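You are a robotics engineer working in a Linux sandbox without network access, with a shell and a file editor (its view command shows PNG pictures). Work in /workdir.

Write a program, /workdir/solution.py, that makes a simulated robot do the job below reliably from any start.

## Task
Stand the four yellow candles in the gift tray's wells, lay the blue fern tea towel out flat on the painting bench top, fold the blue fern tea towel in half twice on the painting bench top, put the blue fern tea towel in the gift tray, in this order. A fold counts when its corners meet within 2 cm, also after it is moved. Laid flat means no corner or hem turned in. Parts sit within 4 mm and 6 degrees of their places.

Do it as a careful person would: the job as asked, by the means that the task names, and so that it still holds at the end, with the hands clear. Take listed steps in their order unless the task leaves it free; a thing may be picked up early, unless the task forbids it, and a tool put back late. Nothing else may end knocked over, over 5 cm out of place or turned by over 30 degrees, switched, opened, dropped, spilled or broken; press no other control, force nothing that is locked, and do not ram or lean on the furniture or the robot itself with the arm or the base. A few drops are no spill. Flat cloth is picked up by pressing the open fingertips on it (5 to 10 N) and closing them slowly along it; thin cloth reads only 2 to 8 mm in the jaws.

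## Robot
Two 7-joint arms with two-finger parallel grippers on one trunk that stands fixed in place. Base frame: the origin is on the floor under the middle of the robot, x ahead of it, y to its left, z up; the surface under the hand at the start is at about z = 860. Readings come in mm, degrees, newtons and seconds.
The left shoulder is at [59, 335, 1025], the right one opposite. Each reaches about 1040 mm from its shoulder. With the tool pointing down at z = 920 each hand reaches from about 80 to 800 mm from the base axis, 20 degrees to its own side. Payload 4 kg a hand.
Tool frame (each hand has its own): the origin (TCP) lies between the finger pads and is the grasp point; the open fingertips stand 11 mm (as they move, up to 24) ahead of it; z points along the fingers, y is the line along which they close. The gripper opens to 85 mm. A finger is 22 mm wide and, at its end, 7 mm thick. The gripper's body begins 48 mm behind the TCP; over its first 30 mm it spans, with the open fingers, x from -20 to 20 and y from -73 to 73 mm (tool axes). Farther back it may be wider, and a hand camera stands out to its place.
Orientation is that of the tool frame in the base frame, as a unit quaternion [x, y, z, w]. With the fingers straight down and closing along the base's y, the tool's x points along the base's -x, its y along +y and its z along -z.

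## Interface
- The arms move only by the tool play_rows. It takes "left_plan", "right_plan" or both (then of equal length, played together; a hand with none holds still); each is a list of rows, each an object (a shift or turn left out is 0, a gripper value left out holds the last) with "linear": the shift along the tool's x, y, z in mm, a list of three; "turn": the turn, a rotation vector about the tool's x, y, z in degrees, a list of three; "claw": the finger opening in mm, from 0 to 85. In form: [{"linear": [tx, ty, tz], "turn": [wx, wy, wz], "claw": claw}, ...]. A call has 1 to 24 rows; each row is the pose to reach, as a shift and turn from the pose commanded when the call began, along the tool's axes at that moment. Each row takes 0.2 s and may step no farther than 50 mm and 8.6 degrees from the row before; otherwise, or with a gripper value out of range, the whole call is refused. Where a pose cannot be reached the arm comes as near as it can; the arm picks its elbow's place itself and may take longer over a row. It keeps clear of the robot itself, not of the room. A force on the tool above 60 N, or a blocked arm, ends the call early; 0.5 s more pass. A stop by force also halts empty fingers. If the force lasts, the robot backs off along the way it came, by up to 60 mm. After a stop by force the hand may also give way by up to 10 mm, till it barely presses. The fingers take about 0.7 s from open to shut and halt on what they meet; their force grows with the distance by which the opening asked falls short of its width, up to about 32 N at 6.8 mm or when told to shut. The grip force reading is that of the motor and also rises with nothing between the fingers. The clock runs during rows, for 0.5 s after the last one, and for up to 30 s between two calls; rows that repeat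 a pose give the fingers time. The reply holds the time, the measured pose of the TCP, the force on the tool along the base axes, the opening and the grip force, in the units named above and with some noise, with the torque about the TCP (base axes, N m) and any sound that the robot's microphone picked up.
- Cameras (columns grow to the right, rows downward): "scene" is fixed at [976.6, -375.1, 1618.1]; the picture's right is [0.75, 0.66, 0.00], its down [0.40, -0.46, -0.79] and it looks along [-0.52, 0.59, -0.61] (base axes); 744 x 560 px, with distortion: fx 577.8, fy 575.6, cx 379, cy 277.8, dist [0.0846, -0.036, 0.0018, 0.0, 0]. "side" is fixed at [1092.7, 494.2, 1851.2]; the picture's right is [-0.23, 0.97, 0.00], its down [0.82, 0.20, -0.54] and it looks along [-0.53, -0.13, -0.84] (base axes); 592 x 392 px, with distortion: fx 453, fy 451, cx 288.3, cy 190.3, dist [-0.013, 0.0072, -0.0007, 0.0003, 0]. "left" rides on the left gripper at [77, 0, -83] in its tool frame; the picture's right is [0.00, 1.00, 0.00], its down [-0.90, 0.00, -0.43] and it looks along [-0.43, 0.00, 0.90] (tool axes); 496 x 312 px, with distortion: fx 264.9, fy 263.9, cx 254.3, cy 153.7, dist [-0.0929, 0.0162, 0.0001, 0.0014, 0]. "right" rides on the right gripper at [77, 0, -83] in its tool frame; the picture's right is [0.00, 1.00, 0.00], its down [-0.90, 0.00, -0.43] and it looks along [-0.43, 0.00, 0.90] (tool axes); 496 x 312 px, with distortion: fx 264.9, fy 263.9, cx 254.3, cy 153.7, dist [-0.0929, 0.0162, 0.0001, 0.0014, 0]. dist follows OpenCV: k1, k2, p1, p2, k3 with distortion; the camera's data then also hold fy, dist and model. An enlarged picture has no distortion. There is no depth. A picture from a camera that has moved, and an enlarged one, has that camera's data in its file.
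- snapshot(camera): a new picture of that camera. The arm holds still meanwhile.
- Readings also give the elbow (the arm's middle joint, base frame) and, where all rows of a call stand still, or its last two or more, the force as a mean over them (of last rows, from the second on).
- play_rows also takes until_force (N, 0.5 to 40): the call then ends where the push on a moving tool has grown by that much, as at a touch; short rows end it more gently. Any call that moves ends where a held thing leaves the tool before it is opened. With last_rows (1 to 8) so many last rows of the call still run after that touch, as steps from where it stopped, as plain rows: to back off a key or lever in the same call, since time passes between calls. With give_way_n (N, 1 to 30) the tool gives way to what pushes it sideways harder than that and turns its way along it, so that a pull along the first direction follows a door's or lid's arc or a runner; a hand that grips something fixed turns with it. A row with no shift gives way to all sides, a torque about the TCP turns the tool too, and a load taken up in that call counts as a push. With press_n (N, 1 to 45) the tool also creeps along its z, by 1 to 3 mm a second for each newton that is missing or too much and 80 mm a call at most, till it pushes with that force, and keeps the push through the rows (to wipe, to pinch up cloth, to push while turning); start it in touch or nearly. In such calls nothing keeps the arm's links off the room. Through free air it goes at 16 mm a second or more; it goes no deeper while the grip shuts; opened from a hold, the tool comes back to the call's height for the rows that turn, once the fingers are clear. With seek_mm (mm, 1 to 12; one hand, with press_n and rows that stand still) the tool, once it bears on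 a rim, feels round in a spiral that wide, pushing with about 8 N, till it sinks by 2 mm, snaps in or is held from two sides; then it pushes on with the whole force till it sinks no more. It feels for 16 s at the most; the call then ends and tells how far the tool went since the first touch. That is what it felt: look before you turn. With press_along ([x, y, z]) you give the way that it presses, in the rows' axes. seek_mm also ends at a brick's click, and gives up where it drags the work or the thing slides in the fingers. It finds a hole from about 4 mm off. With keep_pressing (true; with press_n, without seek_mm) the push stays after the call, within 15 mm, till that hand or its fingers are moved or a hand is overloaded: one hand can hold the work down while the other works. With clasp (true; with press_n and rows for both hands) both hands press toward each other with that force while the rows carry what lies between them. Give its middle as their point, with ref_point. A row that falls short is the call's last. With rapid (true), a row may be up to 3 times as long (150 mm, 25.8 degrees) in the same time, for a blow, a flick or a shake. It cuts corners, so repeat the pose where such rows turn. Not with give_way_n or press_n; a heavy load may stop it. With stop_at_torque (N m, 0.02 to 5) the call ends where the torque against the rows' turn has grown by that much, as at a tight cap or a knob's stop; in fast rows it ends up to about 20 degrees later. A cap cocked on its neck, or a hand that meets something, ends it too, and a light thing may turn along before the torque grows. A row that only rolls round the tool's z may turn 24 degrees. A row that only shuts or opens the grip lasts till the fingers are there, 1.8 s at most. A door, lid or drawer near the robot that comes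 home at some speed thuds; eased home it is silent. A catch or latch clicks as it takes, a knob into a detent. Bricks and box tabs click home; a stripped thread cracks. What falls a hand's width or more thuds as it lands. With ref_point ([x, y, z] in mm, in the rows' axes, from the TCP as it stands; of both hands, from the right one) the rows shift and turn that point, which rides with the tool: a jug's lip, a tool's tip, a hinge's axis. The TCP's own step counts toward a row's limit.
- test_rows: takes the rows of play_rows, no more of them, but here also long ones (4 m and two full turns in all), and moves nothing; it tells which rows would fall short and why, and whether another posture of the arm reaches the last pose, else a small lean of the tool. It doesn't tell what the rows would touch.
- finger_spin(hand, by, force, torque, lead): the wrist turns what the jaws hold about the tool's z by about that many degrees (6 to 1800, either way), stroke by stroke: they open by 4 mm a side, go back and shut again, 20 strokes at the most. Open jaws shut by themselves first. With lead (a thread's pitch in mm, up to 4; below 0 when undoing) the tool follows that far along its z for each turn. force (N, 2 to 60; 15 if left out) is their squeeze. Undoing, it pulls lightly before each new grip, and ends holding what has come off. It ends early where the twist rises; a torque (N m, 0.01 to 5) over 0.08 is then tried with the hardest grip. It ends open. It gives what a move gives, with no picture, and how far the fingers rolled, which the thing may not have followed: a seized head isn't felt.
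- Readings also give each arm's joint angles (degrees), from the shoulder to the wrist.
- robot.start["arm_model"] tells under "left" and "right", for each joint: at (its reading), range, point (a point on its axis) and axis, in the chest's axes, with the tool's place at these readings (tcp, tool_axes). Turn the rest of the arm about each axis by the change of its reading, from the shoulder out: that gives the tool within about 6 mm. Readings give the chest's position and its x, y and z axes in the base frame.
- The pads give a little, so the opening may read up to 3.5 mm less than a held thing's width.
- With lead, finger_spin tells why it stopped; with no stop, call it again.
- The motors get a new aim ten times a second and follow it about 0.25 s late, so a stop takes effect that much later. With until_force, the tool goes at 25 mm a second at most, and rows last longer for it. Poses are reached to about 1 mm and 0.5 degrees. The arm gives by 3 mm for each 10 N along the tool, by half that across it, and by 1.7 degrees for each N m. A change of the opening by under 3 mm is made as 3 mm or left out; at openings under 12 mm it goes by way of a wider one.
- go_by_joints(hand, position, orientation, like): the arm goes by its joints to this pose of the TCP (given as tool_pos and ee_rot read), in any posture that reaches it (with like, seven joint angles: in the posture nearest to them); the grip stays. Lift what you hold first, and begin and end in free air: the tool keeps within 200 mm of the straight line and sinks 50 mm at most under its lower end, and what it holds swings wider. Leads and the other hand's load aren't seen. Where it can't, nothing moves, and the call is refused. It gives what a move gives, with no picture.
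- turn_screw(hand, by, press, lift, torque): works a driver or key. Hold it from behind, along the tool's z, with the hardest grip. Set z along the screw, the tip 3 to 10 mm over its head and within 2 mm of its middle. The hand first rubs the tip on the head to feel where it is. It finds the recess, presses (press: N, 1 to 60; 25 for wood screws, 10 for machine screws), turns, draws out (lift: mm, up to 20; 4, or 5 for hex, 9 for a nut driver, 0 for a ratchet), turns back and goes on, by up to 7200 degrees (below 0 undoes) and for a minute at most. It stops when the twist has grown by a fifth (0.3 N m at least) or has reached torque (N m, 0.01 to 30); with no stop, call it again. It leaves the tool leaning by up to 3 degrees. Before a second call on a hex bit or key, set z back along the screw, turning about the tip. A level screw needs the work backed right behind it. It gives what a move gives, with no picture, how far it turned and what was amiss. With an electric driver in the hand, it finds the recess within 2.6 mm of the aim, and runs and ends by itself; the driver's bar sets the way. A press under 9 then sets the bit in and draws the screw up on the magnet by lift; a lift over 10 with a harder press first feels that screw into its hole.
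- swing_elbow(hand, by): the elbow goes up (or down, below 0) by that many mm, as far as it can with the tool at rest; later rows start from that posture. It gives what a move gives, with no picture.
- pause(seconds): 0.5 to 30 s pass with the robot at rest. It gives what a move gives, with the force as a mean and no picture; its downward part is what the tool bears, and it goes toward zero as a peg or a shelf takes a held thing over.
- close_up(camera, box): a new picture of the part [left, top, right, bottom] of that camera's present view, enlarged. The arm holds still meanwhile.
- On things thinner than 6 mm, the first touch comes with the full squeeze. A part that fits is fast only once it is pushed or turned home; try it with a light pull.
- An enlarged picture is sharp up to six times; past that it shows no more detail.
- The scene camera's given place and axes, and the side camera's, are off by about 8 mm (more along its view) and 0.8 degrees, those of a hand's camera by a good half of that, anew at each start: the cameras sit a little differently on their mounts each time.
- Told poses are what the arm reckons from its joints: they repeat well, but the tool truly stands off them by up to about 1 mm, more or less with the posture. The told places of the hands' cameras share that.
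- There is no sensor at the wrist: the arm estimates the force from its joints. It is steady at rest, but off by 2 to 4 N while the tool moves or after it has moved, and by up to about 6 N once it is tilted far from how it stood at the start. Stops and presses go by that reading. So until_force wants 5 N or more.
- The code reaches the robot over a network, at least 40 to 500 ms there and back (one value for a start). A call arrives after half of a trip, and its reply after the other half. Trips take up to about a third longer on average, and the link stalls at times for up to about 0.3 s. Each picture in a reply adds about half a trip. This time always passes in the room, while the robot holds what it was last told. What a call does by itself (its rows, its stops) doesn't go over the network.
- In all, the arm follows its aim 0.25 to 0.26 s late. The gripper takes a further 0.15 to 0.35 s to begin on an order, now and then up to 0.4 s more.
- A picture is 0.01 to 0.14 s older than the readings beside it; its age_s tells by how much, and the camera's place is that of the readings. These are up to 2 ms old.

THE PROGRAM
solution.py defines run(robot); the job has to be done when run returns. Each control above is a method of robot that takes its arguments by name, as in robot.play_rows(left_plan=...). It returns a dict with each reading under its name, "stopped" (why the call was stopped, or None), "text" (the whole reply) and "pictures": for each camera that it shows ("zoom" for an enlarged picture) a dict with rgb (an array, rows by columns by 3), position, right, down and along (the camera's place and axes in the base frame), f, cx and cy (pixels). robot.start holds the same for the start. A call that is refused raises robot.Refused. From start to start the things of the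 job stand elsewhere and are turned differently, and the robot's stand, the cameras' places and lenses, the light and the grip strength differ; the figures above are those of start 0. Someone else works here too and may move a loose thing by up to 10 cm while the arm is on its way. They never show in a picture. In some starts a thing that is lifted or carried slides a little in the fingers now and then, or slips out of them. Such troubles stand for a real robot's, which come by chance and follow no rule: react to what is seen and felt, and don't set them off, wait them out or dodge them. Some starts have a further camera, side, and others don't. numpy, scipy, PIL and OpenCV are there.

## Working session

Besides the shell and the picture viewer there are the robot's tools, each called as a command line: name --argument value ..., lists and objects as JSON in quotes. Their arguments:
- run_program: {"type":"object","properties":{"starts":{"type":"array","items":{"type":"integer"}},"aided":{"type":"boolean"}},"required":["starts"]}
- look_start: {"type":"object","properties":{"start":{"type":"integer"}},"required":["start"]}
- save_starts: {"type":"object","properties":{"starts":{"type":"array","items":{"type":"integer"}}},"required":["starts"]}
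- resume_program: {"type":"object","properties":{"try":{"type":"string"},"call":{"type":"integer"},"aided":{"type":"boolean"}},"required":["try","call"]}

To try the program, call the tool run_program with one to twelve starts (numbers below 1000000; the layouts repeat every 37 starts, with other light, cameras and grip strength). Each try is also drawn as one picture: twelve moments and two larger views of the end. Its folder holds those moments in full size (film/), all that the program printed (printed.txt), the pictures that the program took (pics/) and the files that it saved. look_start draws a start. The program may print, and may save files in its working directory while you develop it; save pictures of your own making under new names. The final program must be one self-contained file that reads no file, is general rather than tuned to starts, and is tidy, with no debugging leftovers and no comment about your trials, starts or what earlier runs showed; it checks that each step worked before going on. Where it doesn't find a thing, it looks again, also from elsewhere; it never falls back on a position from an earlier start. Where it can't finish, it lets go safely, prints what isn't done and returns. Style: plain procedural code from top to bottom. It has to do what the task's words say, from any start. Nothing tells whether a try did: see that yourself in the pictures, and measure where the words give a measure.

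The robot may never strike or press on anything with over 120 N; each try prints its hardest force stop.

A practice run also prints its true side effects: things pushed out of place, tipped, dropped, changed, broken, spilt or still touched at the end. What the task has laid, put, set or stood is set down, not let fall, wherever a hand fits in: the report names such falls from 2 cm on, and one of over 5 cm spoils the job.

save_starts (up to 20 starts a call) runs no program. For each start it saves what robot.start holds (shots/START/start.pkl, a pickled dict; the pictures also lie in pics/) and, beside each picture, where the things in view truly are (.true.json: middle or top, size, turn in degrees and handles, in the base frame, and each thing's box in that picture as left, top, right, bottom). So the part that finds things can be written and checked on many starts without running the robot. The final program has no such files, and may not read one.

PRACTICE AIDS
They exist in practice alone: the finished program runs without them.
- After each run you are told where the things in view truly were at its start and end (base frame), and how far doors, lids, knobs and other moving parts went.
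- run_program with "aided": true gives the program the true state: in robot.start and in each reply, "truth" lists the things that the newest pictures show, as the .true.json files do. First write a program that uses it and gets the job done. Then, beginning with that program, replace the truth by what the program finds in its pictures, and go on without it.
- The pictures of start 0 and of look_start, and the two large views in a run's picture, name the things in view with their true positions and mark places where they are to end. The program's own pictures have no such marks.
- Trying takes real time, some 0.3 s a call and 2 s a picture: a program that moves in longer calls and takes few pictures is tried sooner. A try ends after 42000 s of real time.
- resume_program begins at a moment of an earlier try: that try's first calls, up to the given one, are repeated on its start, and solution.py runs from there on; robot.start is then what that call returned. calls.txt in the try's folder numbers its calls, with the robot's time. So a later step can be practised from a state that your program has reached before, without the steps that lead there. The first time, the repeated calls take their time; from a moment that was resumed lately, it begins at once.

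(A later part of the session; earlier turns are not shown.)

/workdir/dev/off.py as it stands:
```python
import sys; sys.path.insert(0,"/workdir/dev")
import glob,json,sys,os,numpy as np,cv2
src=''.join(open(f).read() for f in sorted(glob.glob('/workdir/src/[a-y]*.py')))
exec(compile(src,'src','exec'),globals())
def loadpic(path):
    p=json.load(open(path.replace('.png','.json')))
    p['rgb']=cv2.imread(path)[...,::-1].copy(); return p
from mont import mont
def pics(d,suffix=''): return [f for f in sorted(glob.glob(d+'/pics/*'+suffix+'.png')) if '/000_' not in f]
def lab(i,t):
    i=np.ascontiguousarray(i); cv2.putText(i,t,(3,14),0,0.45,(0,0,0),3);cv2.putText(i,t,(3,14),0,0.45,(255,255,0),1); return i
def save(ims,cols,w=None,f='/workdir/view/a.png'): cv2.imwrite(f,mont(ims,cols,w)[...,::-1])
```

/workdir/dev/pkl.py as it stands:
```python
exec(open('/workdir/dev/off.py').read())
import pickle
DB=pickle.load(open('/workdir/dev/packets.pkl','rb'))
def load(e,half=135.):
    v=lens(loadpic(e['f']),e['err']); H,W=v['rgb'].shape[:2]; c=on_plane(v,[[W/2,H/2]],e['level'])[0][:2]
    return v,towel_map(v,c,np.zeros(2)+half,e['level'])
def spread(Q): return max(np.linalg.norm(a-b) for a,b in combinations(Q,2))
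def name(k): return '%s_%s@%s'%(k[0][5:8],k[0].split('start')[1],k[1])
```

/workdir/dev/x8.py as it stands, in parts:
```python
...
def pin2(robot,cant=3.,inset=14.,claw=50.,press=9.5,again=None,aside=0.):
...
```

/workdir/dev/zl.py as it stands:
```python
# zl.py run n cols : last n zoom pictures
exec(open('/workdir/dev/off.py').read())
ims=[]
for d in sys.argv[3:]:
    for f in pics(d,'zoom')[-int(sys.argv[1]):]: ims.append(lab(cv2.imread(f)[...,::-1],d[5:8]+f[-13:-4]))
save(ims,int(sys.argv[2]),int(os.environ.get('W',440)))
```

resume_program --try "050_start112" --call 173 --aided true

```text
start 112: the program ran to its end; ended at 417 s after 13 calls; force stops 0; side effects: fern towel is still touched; picture: runs/060_start112/film.png
truly, at the start (base frame, mm): beeswax votive middle [398.0, -155.0, 898.0], turned -90.0 degrees; beeswax votive middle [461.0, -189.0, 898.0], turned 91.0 degrees; beeswax votive middle [528.0, -155.0, 898.0], turned -90.0 degrees; beeswax votive middle [598.0, -247.0, 877.0], turned 6.0 degrees; blue fern tea towel middle [489.0, -724.0, 879.0], its own corners [[371.0, -814.0, 862.0], [522.0, -774.0, 861.0], [620.0, -722.0, 861.0], [423.0, -663.0, 863.0]], 32% lying open; painting bench top top [790.0, -100.0, 860.0], turned -90.0 degrees; gift tray top [495.0, 47.0, 872.0], turned -90.0 degrees; gift tray middle [495.0, 20.0, 881.0], turned -90.0 degrees; gift parts board middle [495.0, -20.0, 864.0], turned -90.0 degrees; wide priming brush middle [761.0, 100.0, 866.0], turned -92.0 degrees; blue handled flat brush middle [761.0, 171.0, 866.0], turned -87.0 degrees
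truly, at the end (base frame, mm): beeswax votive middle [408.0, -73.0, 902.0], turned -90.0 degrees; beeswax votive middle [468.0, -72.0, 902.0], turned 91.0 degrees; beeswax votive middle [524.0, -72.0, 902.0], turned -90.0 degrees; beeswax votive middle [584.0, -73.0, 902.0], turned 124.0 degrees; blue fern tea towel middle [471.0, -421.0, 885.0], its own corners [[541.0, -598.0, 869.0], [536.0, -596.0, 861.0], [495.0, -266.0, 949.0], [505.0, -270.0, 983.0]], 43% lying open; painting bench top top [790.0, -100.0, 860.0], turned -90.0 degrees; gift tray top [496.0, 47.0, 872.0], turned -90.0 degrees; gift parts board middle [495.0, -20.0, 864.0], turned -90.0 degrees; gift tray middle [496.0, 20.0, 881.0], turned -90.0 degrees; yellow t-shirt middle [691.0, 420.0, 892.0], its own corners (two of the hem, then the upper outer ends) [[636.0, 382.0, 861.0], [675.0, 404.0, 861.0], [772.0, 372.0, 865.0], [653.0, 511.0, 861.0]], the middle of its top edge [768.0, 467.0, 869.0], 23% lying open; blue handled flat brush middle [761.0, 171.0, 866.0], turned -87.0 degrees; red filbert brush middle [770.0, 241.0, 865.0], turned -90.0 degrees; wide priming brush middle [761.0, 100.0, 866.0], turned -92.0 degrees
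truly, parts that move: painting bench top right drawer slides from 0 (shut) to 601 (open) mm: 0 at the start, 0 to 0 on the way, 0 at the end; painting bench top left drawer slides from 0 (shut) to 601 (open) mm: 0 at the start, 0 to 0 on the way, 0 at the end; painting bench bottom right drawer slides from 0 (shut) to 601 (open) mm: 0 at the start, 0 to 0 on the way, 0 at the end; painting bench bottom left drawer slides from 0 (shut) to 601 (open) mm: 0 at the start, 0 to 0 on the way, 0 at the end; painting bench top far right drawer slides from 0 (shut) to 601 (open) mm: 0 at the start, 0 to 0 on the way, 0 at the end; painting bench bottom far right drawer slides from 0 (shut) to 601 (open) mm: 0 at the start, 0 to 0 on the way, 0 at the end
```

resume_program --try "050_start112" --call 173 --aided true

```text
start 112: the program ran to its end; ended at 417 s after 13 calls; force stops 0; side effects: fern towel is still touched; picture: runs/061_start112/film.png
truly, at the start (base frame, mm): beeswax votive middle [398.0, -155.0, 898.0], turned -90.0 degrees; beeswax votive middle [461.0, -189.0, 898.0], turned 91.0 degrees; beeswax votive middle [528.0, -155.0, 898.0], turned -90.0 degrees; beeswax votive middle [598.0, -247.0, 877.0], turned 6.0 degrees; blue fern tea towel middle [489.0, -724.0, 879.0], its own corners [[371.0, -814.0, 862.0], [522.0, -774.0, 861.0], [620.0, -722.0, 861.0], [423.0, -663.0, 863.0]], 32% lying open; painting bench top top [790.0, -100.0, 860.0], turned -90.0 degrees; gift tray top [495.0, 47.0, 872.0], turned -90.0 degrees; gift tray middle [495.0, 20.0, 881.0], turned -90.0 degrees; gift parts board middle [495.0, -20.0, 864.0], turned -90.0 degrees; wide priming brush middle [761.0, 100.0, 866.0], turned -92.0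 degrees; blue handled flat brush middle [761.0, 171.0, 866.0], turned -87.0 degrees
truly, at the end (base frame, mm): beeswax votive middle [408.0, -73.0, 902.0], turned -90.0 degrees; beeswax votive middle [468.0, -72.0, 902.0], turned 91.0 degrees; beeswax votive middle [524.0, -72.0, 902.0], turned -90.0 degrees; beeswax votive middle [584.0, -73.0, 902.0], turned 124.0 degrees; blue fern tea towel middle [474.0, -413.0, 889.0], its own corners [[541.0, -588.0, 869.0], [537.0, -586.0, 861.0], [509.0, -287.0, 962.0], [491.0, -287.0, 997.0]], 40% lying open; painting bench top top [790.0, -100.0, 860.0], turned -90.0 degrees; gift tray top [496.0, 47.0, 872.0], turned -90.0 degrees; gift parts board middle [495.0, -20.0, 864.0], turned -90.0 degrees; gift tray middle [496.0, 20.0, 881.0], turned -90.0 degrees; yellow t-shirt middle [691.0, 420.0, 892.0], its own corners (two of the hem, then the upper outer ends) [[636.0, 382.0, 861.0], [675.0, 404.0, 861.0], [772.0, 372.0, 865.0], [653.0, 511.0, 861.0]], the middle of its top edge [768.0, 467.0, 869.0], 23% lying open; blue handled flat brush middle [761.0, 171.0, 866.0], turned -87.0 degrees; red filbert brush middle [770.0, 241.0, 865.0], turned -90.0 degrees; wide priming brush middle [761.0, 100.0, 866.0], turned -92.0 degrees
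```

resume_program --try "050_start112" --call 173 --aided true

```text
start 112: the program ran to its end; ended at 417 s after 13 calls; force stops 0; side effects: fern towel is still touched; picture: runs/062_start112/film.png
truly, at the start (base frame, mm): beeswax votive middle [398.0, -155.0, 898.0], turned -90.0 degrees; beeswax votive middle [461.0, -189.0, 898.0], turned 91.0 degrees; beeswax votive middle [528.0, -155.0, 898.0], turned -90.0 degrees; beeswax votive middle [598.0, -247.0, 877.0], turned 6.0 degrees; blue fern tea towel middle [489.0, -724.0, 879.0], its own corners [[371.0, -814.0, 862.0], [522.0, -774.0, 861.0], [620.0, -722.0, 861.0], [423.0, -663.0, 863.0]], 32% lying open; painting bench top top [790.0, -100.0, 860.0], turned -90.0 degrees; gift tray top [495.0, 47.0, 872.0], turned -90.0 degrees; gift tray middle [495.0, 20.0, 881.0], turned -90.0 degrees; gift parts board middle [495.0, -20.0, 864.0], turned -90.0 degrees; wide priming brush middle [761.0, 100.0, 866.0], turned -92.0 degrees; blue handled flat brush middle [761.0, 171.0, 866.0], turned -87.0 degrees
truly, at the end (base frame, mm): beeswax votive middle [408.0, -73.0, 902.0], turned -90.0 degrees; beeswax votive middle [468.0, -72.0, 902.0], turned 91.0 degrees; beeswax votive middle [524.0, -72.0, 902.0], turned -90.0 degrees; beeswax votive middle [584.0, -73.0, 902.0], turned 124.0 degrees; blue fern tea towel middle [472.0, -432.0, 876.0], its own corners [[541.0, -612.0, 868.0], [536.0, -610.0, 861.0], [523.0, -242.0, 861.0], [517.0, -287.0, 978.0]], 47% lying open; painting bench top top [790.0, -100.0, 860.0], turned -90.0 degrees; gift tray top [496.0, 47.0, 872.0], turned -90.0 degrees; gift parts board middle [495.0, -20.0, 864.0], turned -90.0 degrees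; gift tray middle [496.0, 20.0, 881.0], turned -90.0 degrees; yellow t-shirt middle [691.0, 420.0, 892.0], its own corners (two of the hem, then the upper outer ends) [[636.0, 382.0, 861.0], [675.0, 404.0, 861.0], [772.0, 372.0, 865.0], [653.0, 511.0, 861.0]], the middle of its top edge [768.0, 467.0, 869.0], 23% lying open; blue handled flat brush middle [761.0, 171.0, 866.0], turned -87.0 degrees; red filbert brush middle [770.0, 241.0, 865.0], turned -90.0 degrees; wide priming brush middle [761.0, 100.0, 866.0], turned -92.0 degrees
```

resume_program --try "050_start112" --call 173 --aided true

```text
start 112: the program ran to its end; ended at 423 s after 16 calls; force stops 0; side effects: fern towel is still touched; picture: runs/063_start112/film.png
truly, at the start (base frame, mm): beeswax votive middle [398.0, -155.0, 898.0], turned -90.0 degrees; beeswax votive middle [461.0, -189.0, 898.0], turned 91.0 degrees; beeswax votive middle [528.0, -155.0, 898.0], turned -90.0 degrees; beeswax votive middle [598.0, -247.0, 877.0], turned 6.0 degrees; blue fern tea towel middle [489.0, -724.0, 879.0], its own corners [[371.0, -814.0, 862.0], [522.0, -774.0, 861.0], [620.0, -722.0, 861.0], [423.0, -663.0, 863.0]], 32% lying open; painting bench top top [790.0, -100.0, 860.0], turned -90.0 degrees; gift tray top [495.0, 47.0, 872.0], turned -90.0 degrees; gift tray middle [495.0, 20.0, 881.0], turned -90.0 degrees; gift parts board middle [495.0, -20.0, 864.0], turned -90.0 degrees; wide priming brush middle [761.0, 100.0, 866.0], turned -92.0 degrees; blue handled flat brush middle [761.0, 171.0, 866.0], turned -87.0 degrees
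truly, at the end (base frame, mm): beeswax votive middle [408.0, -73.0, 902.0], turned -90.0 degrees; beeswax votive middle [468.0, -72.0, 902.0], turned 91.0 degrees; beeswax votive middle [524.0, -72.0, 902.0], turned -90.0 degrees; beeswax votive middle [584.0, -73.0, 902.0], turned 124.0 degrees; blue fern tea towel middle [475.0, -395.0, 891.0], its own corners [[547.0, -561.0, 870.0], [536.0, -568.0, 861.0], [507.0, -256.0, 947.0], [491.0, -249.0, 966.0]], 40% lying open; painting bench top top [790.0, -100.0, 860.0], turned -90.0 degrees; gift tray top [496.0, 47.0, 872.0], turned -90.0 degrees; gift parts board middle [495.0, -20.0, 864.0], turned -90.0 degrees; gift tray middle [496.0, 20.0, 881.0], turned -90.0 degrees; yellow t-shirt middle [691.0, 420.0, 892.0], its own corners (two of the hem, then the upper outer ends) [[636.0, 382.0, 861.0], [675.0, 404.0, 861.0], [772.0, 372.0, 865.0], [653.0, 511.0, 861.0]], the middle of its top edge [768.0, 467.0, 869.0], 23% lying open; blue handled flat brush middle [761.0, 171.0, 866.0], turned -87.0 degrees; red filbert brush middle [770.0, 241.0, 865.0], turned -90.0 degrees; wide priming brush middle [761.0, 100.0, 866.0], turned -92.0 degrees
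```

```bash
cd /workdir; grep -h "EXP\|RES\|PRINT" runs/06[0-3]_start112/log.txt | cut -c1-170; W=330 python3 dev/zl.py 3 6 runs/06[0-3]_start112
```

```text
[398.7/761] EXP pin2(robot)
[412.1/783] RES shut r z1.8 F10 gap 2.4 gf 35
[412.1/783] RES tilt [0.4, -3.1]
[414.8/796] RES up r z94.6 F-1 gap 2.4 gf 35
[414.8/799] RES [[541, -598, 869], [536, -596, 861], [495, -266, 949], [505, -270, 983]] top 983.0 spread 349
[398.7/5] EXP pin2(robot,cant=1.5)
[412.7/33] RES shut r z2.0 F9 gap 2.9 gf 35
[412.7/33] RES tilt [0.7, -1.6]
[414.6/43] RES up r z94.5 F-1 gap 2.9 gf 35
[414.6/47] RES [[541, -588, 869], [537, -586, 861], [509, -287, 963], [491, -287, 997]] top 997.0 spread 332
[398.7/6] EXP pin2(robot,cant=4.5)
[412.2/27] RES shut r z2.1 F10 gap 1.6 gf 35
[412.2/27] RES tilt [0.4, -4.8]
[414.3/35] RES up r z94.8 F-1 gap 1.6 gf 34
[414.3/38] RES [[541, -612, 868], [536, -610, 861], [523, -242, 861], [517, -287, 978]] top 978.0 spread 371
[398.7/6] EXP pin2(robot,again=(0.,3.))
[410.6/31] RES shut r z1.8 F11 gap 2.4 gf 35
[410.6/31] RES tilt [0.6, -2.6]
[418.4/65] RES shut r z1.6 F9 gap 2.9 gf 35
[418.4/65] RES tilt [-0.3, -3.0]
[420.5/75] RES up r z94.7 F-1 gap 2.9 gf 34
[420.5/79] RES [[547, -561, 870], [536, -568, 861], [507, -256, 947], [490, -249, 966]] top 985.0 spread 339
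```

View /workdir/view/a.png

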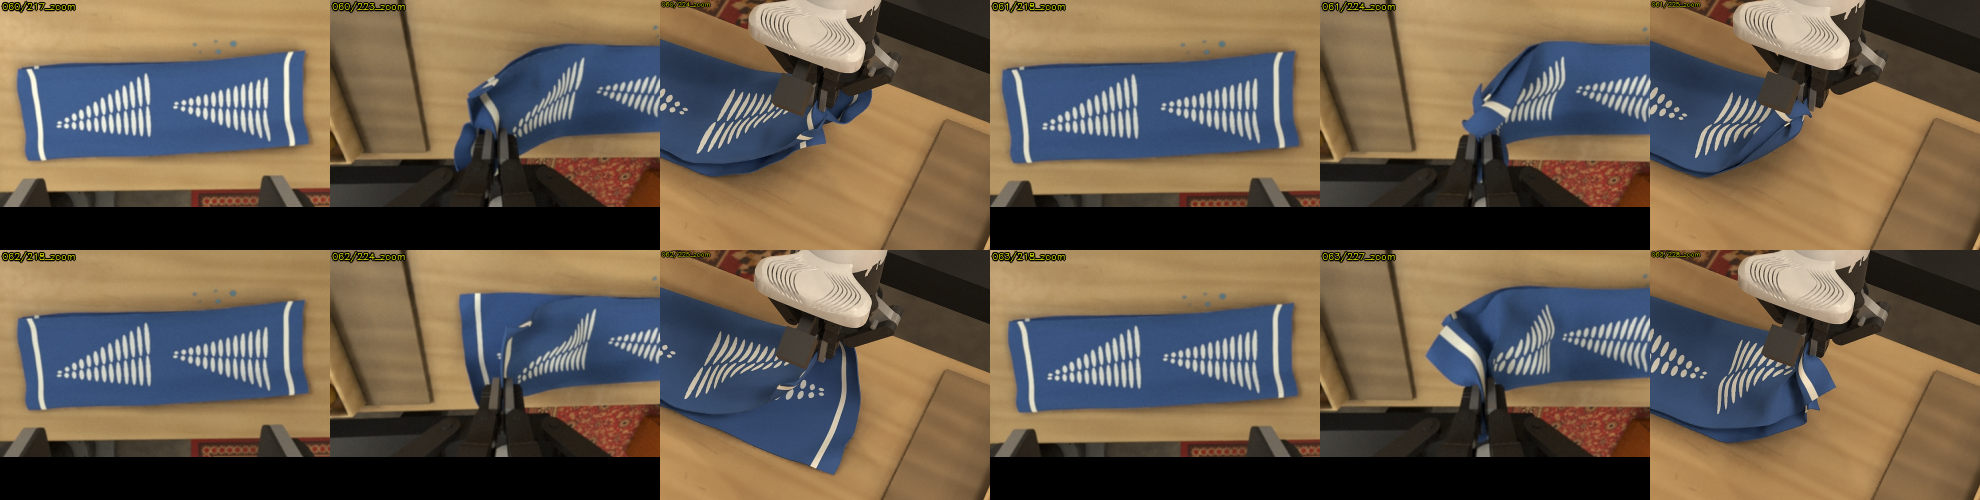

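```bash
cd /workdir; sed -n 50,70p runs/050_start112/log.txt | cut -c1-190; cat dev/k16.py; python3 dev/k16.py runs/050_start* runs/043_start* | tail -70
```

```text
[378.3/1112] corner_near -> [520.1, -245.9]
[378.3/1122]   seen [([538, -614], 1.0)]
[378.3/1122] corner_near -> [537.8, -613.7]
[397.5/1200] SEE area 0.500 right [3.0, 0.3, -7.1, 0.0, 0.2, 0.7] level 863.0
[397.5/1200] corners [[541, -617, 868], [536, -614, 861], [522, -248, 861], [522, -245, 865]] open 0.5 top 876.0
[397.5/1200]   pairs 9 5
[397.5/1200] outline_box -> ([466.7, -436.8],[[-0.04, 1.0], [1.0, 0.04]],[386.8, 129.5])
[397.5/1200] striped_end -> {place:[459.1, -246.4],out:[-0.05, 1.0],bend:6.10,span:126.40,hem:20.13}
[397.5/1200] striped_end -> {place:[477.2, -621.0],out:[0.09, -1.0],bend:6.93,span:125.73,hem:19.39}
[397.5/1200] strip_flaw -> 0.95
[397.5/1200] DO fold_across
[397.5/1200] pinch {right:([459.8, -260.4],2.66)}
[408.5/1231]   shut r z2 gap 2.9 gf 35 F[-1, 1, 11]
[431.4/1350] SEE area 0.271 right [3.0, 0.3, -7.1, 0.0, 0.2, 0.7] level 865.0
[431.4/1350] corners [[541, -586, 862], [533, -586, 861], [530, -616, 871], [512, -589, 861]] open 0.27 top 880.0
[431.4/1350]   spread 34
[431.4/1350] outline_box -> ([475.0, -521.6],[[-0.03, -1.0], [-1.0, 0.03]],[206.5, 131.9])
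[431.4/1350] striped_end -> {place:[473.4, -621.1],out:[-0.02, -1.0],bend:9.11,span:111.28,hem:22.00}
[431.4/1350] packet_flaw -> 2.71
[434.6/1356] SEE area 0.270 right [3.0, 0.3, -7.1, 0.0, 0.2, 0.7] level 862.0
[434.6/1356] corners [[541, -586, 862], [533, -586, 861], [530, -616, 871], [512, -589, 861]] open 0.27 top 880.0
# fold 2: pinch reading against outcome
import sys,re,ast,numpy as np
R=[]
for d in sys.argv[1:]:
    L=open(d+'/log.txt').read().split('\n')
    for i,l in enumerate(L):
        if 'DO fold_across' not in l: continue
        sh=[m for m in L[i:i+6] if ' shut ' in m]
        if not sh: continue
        g=float(re.search(r'gap ([\d.]+)',sh[0]).group(1))
        if g<.5: continue
        q0=[np.array(ast.literal_eval(m[m.index('[[' ):m.index(']]')+2])) for m in L[:i] if ' corners ' in m][-1]
        nx=[np.array(ast.literal_eval(m[m.index('[[' ):m.index(']]')+2])) for m in L[i:] if ' corners ' in m]
        if not nx: continue
        q=nx[0]; o=np.argsort(q0[:,1]); rest,mv=o[:2],o[2:]
        sp=max(np.linalg.norm(a-b) for a in q for b in q)
        p=re.search(r'pinch \{(\w)\w+:\(\[([-\d.]+), ([-\d.]+)',L[i+1])
        fl=[m for m in L[i:] if 'packet_flaw' in m]
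        R.append((g,'%s %s %s x%.0f gap %.1f %s spread %3.0f before(%2.0f,%2.0f) restshift %4.0f over %s side %s'%(d[5:8],d.split('start')[1],p.group(1),float(p.group(2)),g,re.search(r'z-?\d+',sh[0]).group(0),sp,np.linalg.norm(q0[rest[0]]-q0[rest[1]]),np.linalg.norm(q0[mv[0]]-q0[mv[1]]),(q[rest,1]-q0[rest,1]).mean(),(q[rest,1].mean()-q[mv,1]).round().astype(int).tolist(),(q[mv,0]-q[rest,0].mean()).round().astype(int).tolist())))
for g,s in sorted(R): print(s)
050 115 l x465 gap 2.5 z2 spread  30 before( 6,12) restshift   12 over [-14, 0] side [-14, 0]
050 112 r x460 gap 2.9 z2 spread  34 before( 9, 5) restshift   30 over [30, 3] side [-7, -25]
043 67 r x467 gap 3.2 z1 spread  29 before(19,10) restshift   12 over [-6, 12] side [0, 14]
050 107 l x560 gap 3.2 z1 spread  25 before( 6,32) restshift   35 over [10, 24] side [16, 0]
050 109 l x475 gap 3.2 z2 spread  29 before( 2,15) restshift   12 over [20, 22] side [-14, 2]
050 104 l x486 gap 3.3 z2 spread  25 before(13,26) restshift   12 over [-6, 0] side [10, -14]
043 62 r x514 gap 3.6 z1 spread  28 before(27, 6) restshift   18 over [4, 8] side [2, 2]
050 118 r x590 gap 3.6 z2 spread  40 before(17,15) restshift    0 over [20, 30] side [8, -4]
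050 118 r x590 gap 4.0 z2 spread  83 before(14,17) restshift   20 over [-31, 50] side [0, -2]
050 106 l x515 gap 4.3 z2 spread  18 before( 4,12) restshift    8 over [0, -6] side [3, -12]
043 74 l x422 gap 4.7 z2 spread  14 before(35,11) restshift   -8 over [-2, -2] side [0, -6]
050 115 l x477 gap 4.7 z2 spread  12 before(11,21) restshift   14 over [0, -2] side [-1, 3]
050 100 l x410 gap 4.8 z2 spread  21 before(16,12) restshift    2 over [-14, -4] side [-11, 6]
043 61 r x531 gap 5.1 z2 spread  13 before( 7,14) restshift   18 over [4, -2] side [2, -4]
043 64 r x567 gap 5.2 z2 spread  12 before(26,14) restshift   10 over [-2, -6] side [4, -2]
050 100 l x438 gap 5.2 z1 spread  33 before(24,11) restshift   -3 over [10, -4] side [0, -22]
050 103 r x474 gap 5.6 z2 spread  12 before(21, 7) restshift   -6 over [-2, 4] side [2, -4]
050 116 r x580 gap 5.6 z2 spread  10 before( 2, 4) restshift    3 over [0, -6] side [-1, -1]
050 118 r x558 gap 5.6 z2 spread  39 before(16,15) restshift    6 over [14, 12] side [27, 23]
043 65 r x440 gap 5.7 z2 spread  19 before(17, 4) restshift   19 over [-4, -12] side [6, 10]
050 106 l x516 gap 5.8 z2 spread  14 before( 8,12) restshift   14 over [2, -3] side [6, 4]
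050 100 l x416 gap 6.0 z1 spread  15 before( 6, 4) restshift   20 over [2, 12] side [7, 6]
050 107 l x516 gap 6.0 z1 spread  15 before( 6, 5) restshift   12 over [-11, -4] side [6, 4]
050 109 r x472 gap 6.0 z2 spread  24 before(10,18) restshift    0 over [-14, -4] side [-3, 6]
050 116 r x587 gap 6.0 z2 spread  13 before( 8, 5) restshift    2 over [-2, -8] side [0, 0]
043 66 r x471 gap 6.4 z2 spread  11 before(16, 6) restshift   15 over [0, -4] side [4, 5]
043 59 r x582 gap 6.7 z2 spread  10 before( 3, 7) restshift   16 over [-2, -6] side [6, 4]
043 63 l x421 gap 6.8 z2 spread  20 before(20, 5) restshift   26 over [16, 18] side [-8, 0]
043 75 r x461 gap 7.3 z1 spread  23 before(19,15) restshift    8 over [-16, 3] side [-2, 10]
043 58 l x476 gap 8.0 z1 spread  15 before( 8,23) restshift   12 over [-6, -6] side [3, -9]
```

```bash
cd /workdir; cat > dev/queue.txt <<'E'
pin2(robot,cant=0.)
pin2(robot,cant=2.,inset=22.,claw=60.)
pin2(robot,cant=2.,press=6.)
pin2(robot,cant=2.,aside=16.)
E
```

```text
(no output)
```

resume_program --try "050_start112" --call 173 --aided true

```text
start 112: the program ran to its end; ended at 417 s after 13 calls; force stops 0; side effects: fern towel is still touched; picture: runs/064_start112/film.png
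truly, at the start (base frame, mm): beeswax votive middle [398.0, -155.0, 898.0], turned -90.0 degrees; beeswax votive middle [461.0, -189.0, 898.0], turned 91.0 degrees; beeswax votive middle [528.0, -155.0, 898.0], turned -90.0 degrees; beeswax votive middle [598.0, -247.0, 877.0], turned 6.0 degrees; blue fern tea towel middle [489.0, -724.0, 879.0], its own corners [[371.0, -814.0, 862.0], [522.0, -774.0, 861.0], [620.0, -722.0, 861.0], [423.0, -663.0, 863.0]], 32% lying open; painting bench top top [790.0, -100.0, 860.0], turned -90.0 degrees; gift tray top [495.0, 47.0, 872.0], turned -90.0 degrees; gift tray middle [495.0, 20.0, 881.0], turned -90.0 degrees; gift parts board middle [495.0, -20.0, 864.0], turned -90.0 degrees; wide priming brush middle [761.0, 100.0, 866.0], turned -92.0 degrees; blue handled flat brush middle [761.0, 171.0, 866.0], turned -87.0 degrees
truly, at the end (base frame, mm): beeswax votive middle [408.0, -73.0, 902.0], turned -90.0 degrees; beeswax votive middle [468.0, -72.0, 902.0], turned 91.0 degrees; beeswax votive middle [524.0, -72.0, 902.0], turned -90.0 degrees; beeswax votive middle [584.0, -73.0, 902.0], turned 124.0 degrees; blue fern tea towel middle [474.0, -412.0, 888.0], its own corners [[541.0, -588.0, 869.0], [537.0, -586.0, 861.0], [510.0, -291.0, 962.0], [490.0, -289.0, 996.0]], 41% lying open; painting bench top top [790.0, -100.0, 860.0], turned -90.0 degrees; gift tray top [496.0, 47.0, 872.0], turned -90.0 degrees; gift parts board middle [495.0, -20.0, 864.0], turned -90.0 degrees; gift tray middle [496.0, 20.0, 881.0], turned -90.0 degrees; yellow t-shirt middle [691.0, 420.0, 892.0], its own corners (two of the hem, then the upper outer ends) [[636.0, 382.0, 861.0], [675.0, 404.0, 861.0], [772.0, 372.0, 865.0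], [653.0, 511.0, 861.0]], the middle of its top edge [768.0, 467.0, 869.0], 23% lying open; blue handled flat brush middle [761.0, 171.0, 866.0], turned -87.0 degrees; red filbert brush middle [770.0, 241.0, 865.0], turned -90.0 degrees; wide priming brush middle [761.0, 100.0, 866.0], turned -92.0 degrees
```

resume_program --try "050_start112" --call 173 --aided true

```text
start 112: the program ran to its end; ended at 421 s after 13 calls; force stops 0; side effects: fern towel is still touched; picture: runs/065_start112/film.png
truly, at the start (base frame, mm): beeswax votive middle [398.0, -155.0, 898.0], turned -90.0 degrees; beeswax votive middle [461.0, -189.0, 898.0], turned 91.0 degrees; beeswax votive middle [528.0, -155.0, 898.0], turned -90.0 degrees; beeswax votive middle [598.0, -247.0, 877.0], turned 6.0 degrees; blue fern tea towel middle [489.0, -724.0, 879.0], its own corners [[371.0, -814.0, 862.0], [522.0, -774.0, 861.0], [620.0, -722.0, 861.0], [423.0, -663.0, 863.0]], 32% lying open; painting bench top top [790.0, -100.0, 860.0], turned -90.0 degrees; gift tray top [495.0, 47.0, 872.0], turned -90.0 degrees; gift tray middle [495.0, 20.0, 881.0], turned -90.0 degrees; gift parts board middle [495.0, -20.0, 864.0], turned -90.0 degrees; wide priming brush middle [761.0, 100.0, 866.0], turned -92.0 degrees; blue handled flat brush middle [761.0, 171.0, 866.0], turned -87.0 degrees
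truly, at the end (base frame, mm): beeswax votive middle [408.0, -73.0, 902.0], turned -90.0 degrees; beeswax votive middle [468.0, -72.0, 902.0], turned 91.0 degrees; beeswax votive middle [524.0, -72.0, 902.0], turned -90.0 degrees; beeswax votive middle [584.0, -73.0, 902.0], turned 124.0 degrees; blue fern tea towel middle [470.0, -415.0, 889.0], its own corners [[539.0, -589.0, 869.0], [534.0, -587.0, 861.0], [520.0, -278.0, 948.0], [509.0, -282.0, 995.0]], 42% lying open; painting bench top top [790.0, -100.0, 860.0], turned -90.0 degrees; gift tray top [496.0, 47.0, 872.0], turned -90.0 degrees; gift parts board middle [495.0, -20.0, 864.0], turned -90.0 degrees; gift tray middle [496.0, 20.0, 881.0], turned -90.0 degrees; yellow t-shirt middle [691.0, 420.0, 892.0], its own corners (two of the hem, then the upper outer ends) [[636.0, 382.0, 861.0], [675.0, 404.0, 861.0], [772.0, 372.0, 865.0], [653.0, 511.0, 861.0]], the middle of its top edge [768.0, 467.0, 869.0], 23% lying open; blue handled flat brush middle [761.0, 171.0, 866.0], turned -87.0 degrees; red filbert brush middle [770.0, 241.0, 865.0], turned -90.0 degrees; wide priming brush middle [761.0, 100.0, 866.0], turned -92.0 degrees
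```

resume_program --try "050_start112" --call 173 --aided true

```text
start 112: the program ran to its end; ended at 417 s after 13 calls; force stops 0; side effects: fern towel is still touched; picture: runs/066_start112/film.png
truly, at the start (base frame, mm): beeswax votive middle [398.0, -155.0, 898.0], turned -90.0 degrees; beeswax votive middle [461.0, -189.0, 898.0], turned 91.0 degrees; beeswax votive middle [528.0, -155.0, 898.0], turned -90.0 degrees; beeswax votive middle [598.0, -247.0, 877.0], turned 6.0 degrees; blue fern tea towel middle [489.0, -724.0, 879.0], its own corners [[371.0, -814.0, 862.0], [522.0, -774.0, 861.0], [620.0, -722.0, 861.0], [423.0, -663.0, 863.0]], 32% lying open; painting bench top top [790.0, -100.0, 860.0], turned -90.0 degrees; gift tray top [495.0, 47.0, 872.0], turned -90.0 degrees; gift tray middle [495.0, 20.0, 881.0], turned -90.0 degrees; gift parts board middle [495.0, -20.0, 864.0], turned -90.0 degrees; wide priming brush middle [761.0, 100.0, 866.0], turned -92.0 degrees; blue handled flat brush middle [761.0, 171.0, 866.0], turned -87.0 degrees
truly, at the end (base frame, mm): beeswax votive middle [408.0, -73.0, 902.0], turned -90.0 degrees; beeswax votive middle [468.0, -72.0, 902.0], turned 91.0 degrees; beeswax votive middle [524.0, -72.0, 902.0], turned -90.0 degrees; beeswax votive middle [584.0, -73.0, 902.0], turned 124.0 degrees; blue fern tea towel middle [471.0, -421.0, 885.0], its own corners [[541.0, -598.0, 869.0], [537.0, -596.0, 861.0], [499.0, -261.0, 953.0], [507.0, -269.0, 982.0]], 43% lying open; painting bench top top [790.0, -100.0, 860.0], turned -90.0 degrees; gift tray top [496.0, 47.0, 872.0], turned -90.0 degrees; gift parts board middle [495.0, -20.0, 864.0], turned -90.0 degrees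; gift tray middle [496.0, 20.0, 881.0], turned -90.0 degrees; yellow t-shirt middle [691.0, 420.0, 892.0], its own corners (two of the hem, then the upper outer ends) [[636.0, 382.0, 861.0], [675.0, 404.0, 861.0], [772.0, 372.0, 865.0], [653.0, 511.0, 861.0]], the middle of its top edge [768.0, 467.0, 869.0], 23% lying open; blue handled flat brush middle [761.0, 171.0, 866.0], turned -87.0 degrees; red filbert brush middle [770.0, 241.0, 865.0], turned -90.0 degrees; wide priming brush middle [761.0, 100.0, 866.0], turned -92.0 degrees
```

resume_program --try "050_start112" --call 173 --aided true

```text
start 112: the program ran to its end; ended at 416 s after 13 calls; force stops 0; side effects: fern towel is still touched; picture: runs/067_start112/film.png
truly, at the start (base frame, mm): beeswax votive middle [398.0, -155.0, 898.0], turned -90.0 degrees; beeswax votive middle [461.0, -189.0, 898.0], turned 91.0 degrees; beeswax votive middle [528.0, -155.0, 898.0], turned -90.0 degrees; beeswax votive middle [598.0, -247.0, 877.0], turned 6.0 degrees; blue fern tea towel middle [489.0, -724.0, 879.0], its own corners [[371.0, -814.0, 862.0], [522.0, -774.0, 861.0], [620.0, -722.0, 861.0], [423.0, -663.0, 863.0]], 32% lying open; painting bench top top [790.0, -100.0, 860.0], turned -90.0 degrees; gift tray top [495.0, 47.0, 872.0], turned -90.0 degrees; gift tray middle [495.0, 20.0, 881.0], turned -90.0 degrees; gift parts board middle [495.0, -20.0, 864.0], turned -90.0 degrees; wide priming brush middle [761.0, 100.0, 866.0], turned -92.0 degrees; blue handled flat brush middle [761.0, 171.0, 866.0], turned -87.0 degrees
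truly, at the end (base frame, mm): beeswax votive middle [408.0, -73.0, 902.0], turned -90.0 degrees; beeswax votive middle [468.0, -72.0, 902.0], turned 91.0 degrees; beeswax votive middle [524.0, -72.0, 902.0], turned -90.0 degrees; beeswax votive middle [584.0, -73.0, 902.0], turned 124.0 degrees; blue fern tea towel middle [477.0, -414.0, 889.0], its own corners [[543.0, -591.0, 869.0], [539.0, -590.0, 861.0], [515.0, -284.0, 960.0], [505.0, -274.0, 962.0]], 41% lying open; painting bench top top [790.0, -100.0, 860.0], turned -90.0 degrees; gift tray top [496.0, 47.0, 872.0], turned -90.0 degrees; gift parts board middle [495.0, -20.0, 864.0], turned -90.0 degrees; gift tray middle [496.0, 20.0, 881.0], turned -90.0 degrees; yellow t-shirt middle [691.0, 420.0, 892.0], its own corners (two of the hem, then the upper outer ends) [[636.0, 382.0, 861.0], [675.0, 404.0, 861.0], [772.0, 372.0, 865.0], [653.0, 511.0, 861.0]], the middle of its top edge [768.0, 467.0, 869.0], 23% lying open; blue handled flat brush middle [761.0, 171.0, 866.0], turned -87.0 degrees; red filbert brush middle [770.0, 241.0, 865.0], turned -90.0 degrees; wide priming brush middle [761.0, 100.0, 866.0], turned -92.0 degrees; glass muller middle [780.0, -600.0, 910.0], turned 90.0 degrees
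```

```bash
cd /workdir; grep -h "EXP\|RES\|PRINT" runs/06[4-7]_start112/log.txt | cut -c1-170; W=380 python3 dev/zl.py 2 4 runs/06[4-7]_start112
```

```text
[398.7/7] EXP pin2(robot,cant=0.)
[411.6/40] RES shut r z2.0 F8 gap 2.9 gf 35
[411.6/40] RES tilt [0.46, -0.1]
[414.4/59] RES up r z94.6 F-0 gap 2.4 gf 35
[414.4/65] RES [[541, -588, 869], [537, -586, 861], [510, -291, 962], [490, -289, 996]] top 996.0 spread 330
[398.7/8] EXP pin2(robot,cant=2.,inset=22.,claw=60.)
[415.6/52] RES shut r z1.9 F8 gap 4.0 gf 11
[415.6/52] RES tilt [0.4, -1.9]
[418.4/66] RES up r z93.6 F0 gap 3.2 gf 9
[418.4/69] RES [[539, -589, 869], [534, -587, 861], [520, -278, 948], [509, -282, 995]] top 995.0 spread 334
[398.7/6] EXP pin2(robot,cant=2.,press=6.)
[412.4/31] RES shut r z2.0 F7 gap 2.4 gf 35
[412.4/31] RES tilt [0.2, -2.3]
[415.1/48] RES up r z95.8 F-1 gap 2.4 gf 34
[415.1/51] RES [[541, -598, 869], [537, -596, 861], [499, -261, 953], [507, -269, 982]] top 982.0 spread 350
[398.7/6] EXP pin2(robot,cant=2.,aside=16.)
[412.0/31] RES shut r z1.9 F10 gap 2.9 gf 35
[412.0/31] RES tilt [0.6, -2.0]
[414.1/44] RES up r z95.8 F-1 gap 2.9 gf 34
[414.1/48] RES [[543, -591, 869], [539, -590, 861], [515, -284, 960], [505, -274, 962]] top 982.0 spread 333
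```

View /workdir/view/a.png

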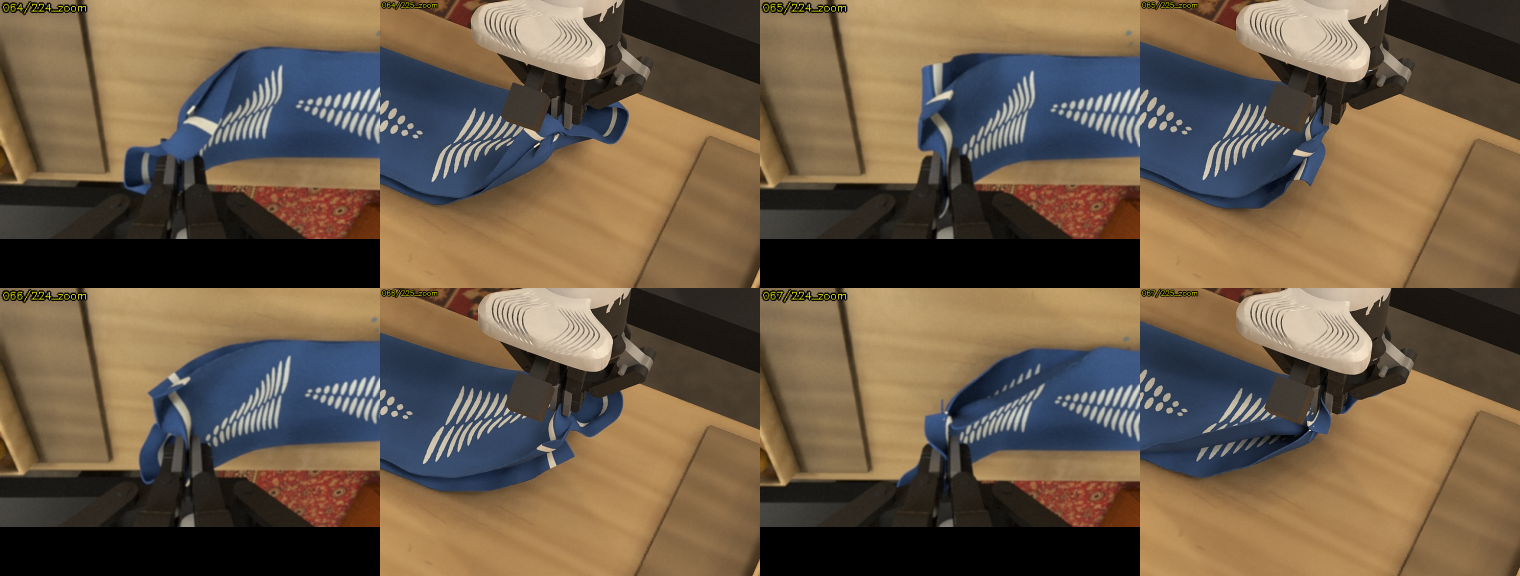

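```bash
cd /workdir; cat dev/k18.py; cat /tmp/f.py; cat dev/pk.py
```

```text
exec(open('/workdir/dev/pkl.py').read())
R=[]
for k,e in DB.items():
    if e['kind'] not in ('packet','tray') or spread(e['Q'])>45: continue
    v,t=load(e); way=along(180.) if e['kind']=='tray' else along(-90.)
    near,(way,_),size=outline_box(t,way); end=striped_end(t,near+size[0]/2*way,way)
    ax=np.array([end['out'],along(heading(end['out'])+90)]); u=(e['Q'][:,:2]-end['place'])@ax.T
    W=(t['points'][t['white']]-end['place'])@ax.T; C=(t['points'][t['cloth']]-end['place'])@ax.T
    fern=W[(W[:,0]<-42)&(np.abs(W[:,1])<56)]
    sl=np.polyfit(fern[:,0],fern[:,1],1)
    hemside=np.percentile(C[C[:,0]>-30,1],99.5); crease=np.percentile(C[C[:,0]>-30,1],.5)
    top=u[np.argmax(e['Q'][:,2])]
    R.append(dict(n=name(k),kind=e['kind'],sp=spread(e['Q']),al=np.ptp(u[:,0]),ac=np.ptp(u[:,1]),s0=size[0],s1=size[1],span=end['span'],hem=end['hem'],bend=end['bend'],bare=unfilled(t,size),
      fy=fern[:,1].mean(),fx=fern[:,0].mean(),slope=sl[0],hs=hemside,cr=crease,u=u,area=t['open'],skew=wrap(heading(end['out'])-heading(way))))
pickle.dump(R,open('/tmp/R.pkl','wb'))
for r in sorted(R,key=lambda r:r['ac']): print('%-13s sp %2.0f ac %2.0f  v %s  fern-hemside %.0f fern-crease %.0f slope %.2f fx %.0f skew %.0f'%(r['n'],r['sp'],r['ac'],np.sort(r['u'][:,1]-r['hs']).round().astype(int).tolist(),r['hs']-r['fy'],r['fy']-r['cr'],r['slope'],r['fx'],r['skew']))
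import pickle,numpy as np
from scipy.optimize import least_squares
R=pickle.load(open('/tmp/R.pkl','rb'))
g=lambda k:np.array([r[k] for r in R]); sp=g('sp')
P=lambda x:np.maximum(x,0)
F={'s0':P(g('s0')-188),'s0n':P(188-g('s0')),'span+':P(g('span')-129),'span-':P(129-g('span')),'hem':np.abs(g('hem')-22),'bend':P(g('bend')-3.5),'bare':P(g('bare')-.015)*100,'s1':P(g('s1')-130),'fern':np.abs(g('hs')-g('fy')-64),'ferncr':np.abs(g('fy')-g('cr')-64)}
def fit(keys):
    X=np.array([F[k] for k in keys]).T
    m=lambda w:np.sqrt(w[0]**2+((X*w[1:])**2).sum(1))
    w=least_squares(lambda w:np.log(m(w)/sp),np.r_[10,np.ones(len(keys))],bounds=(0,50),loss='soft_l1',f_scale=.2).x
    e=m(w); print(dict(zip(['c']+keys,w.round(2))),'rms %.3f'%np.std(np.log(e/sp)))
    for th in (14,15,16,17,18,19,20): print('  th',th,'good accepted %d/%d'%(((e<th)&(sp<19.5)).sum(),(sp<19.5).sum()),'bad accepted',[(r['n'],round(r['sp'])) for r,a in zip(R,(e<th)&(sp>=19.5)) if a])
    return e
fit(list(F)); fit(['s0','bend','bare','s1','fern']); e=fit(['s0','bend','s1','fern','hem']);fit(['s0','bend','s1','span+','hem','bare'])
# pk.py : cache the maps of all logged strips and packets with their true corners
exec(open('/workdir/dev/seq.py').read().split("if __name__")[0])
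import pickle
F='/workdir/dev/packets.pkl'; DB=pickle.load(open(F,'rb')) if os.path.exists(F) else {}
for d in sys.argv[1:]:
    Z=zooms(d)
    for i,(f,k) in enumerate(Z):
        if k.get('level',862)==862 or 'Q' not in k or (d,k['t']) in DB: continue
        if k['level']==863 and Z[i-1][1]['level']==863: continue
        kind={863:'strip',878:'tray'}.get(k['level'],'packet' if Z[i-1][1]['level']==863 else 'edge')
        DB[d,k['t']]=dict(kind=kind,f=f,err=k['err'],level=k['level'],Q=np.array(k['Q'],float),note=k['note'])
pickle.dump(DB,open(F,'wb')); print(len(DB))
```

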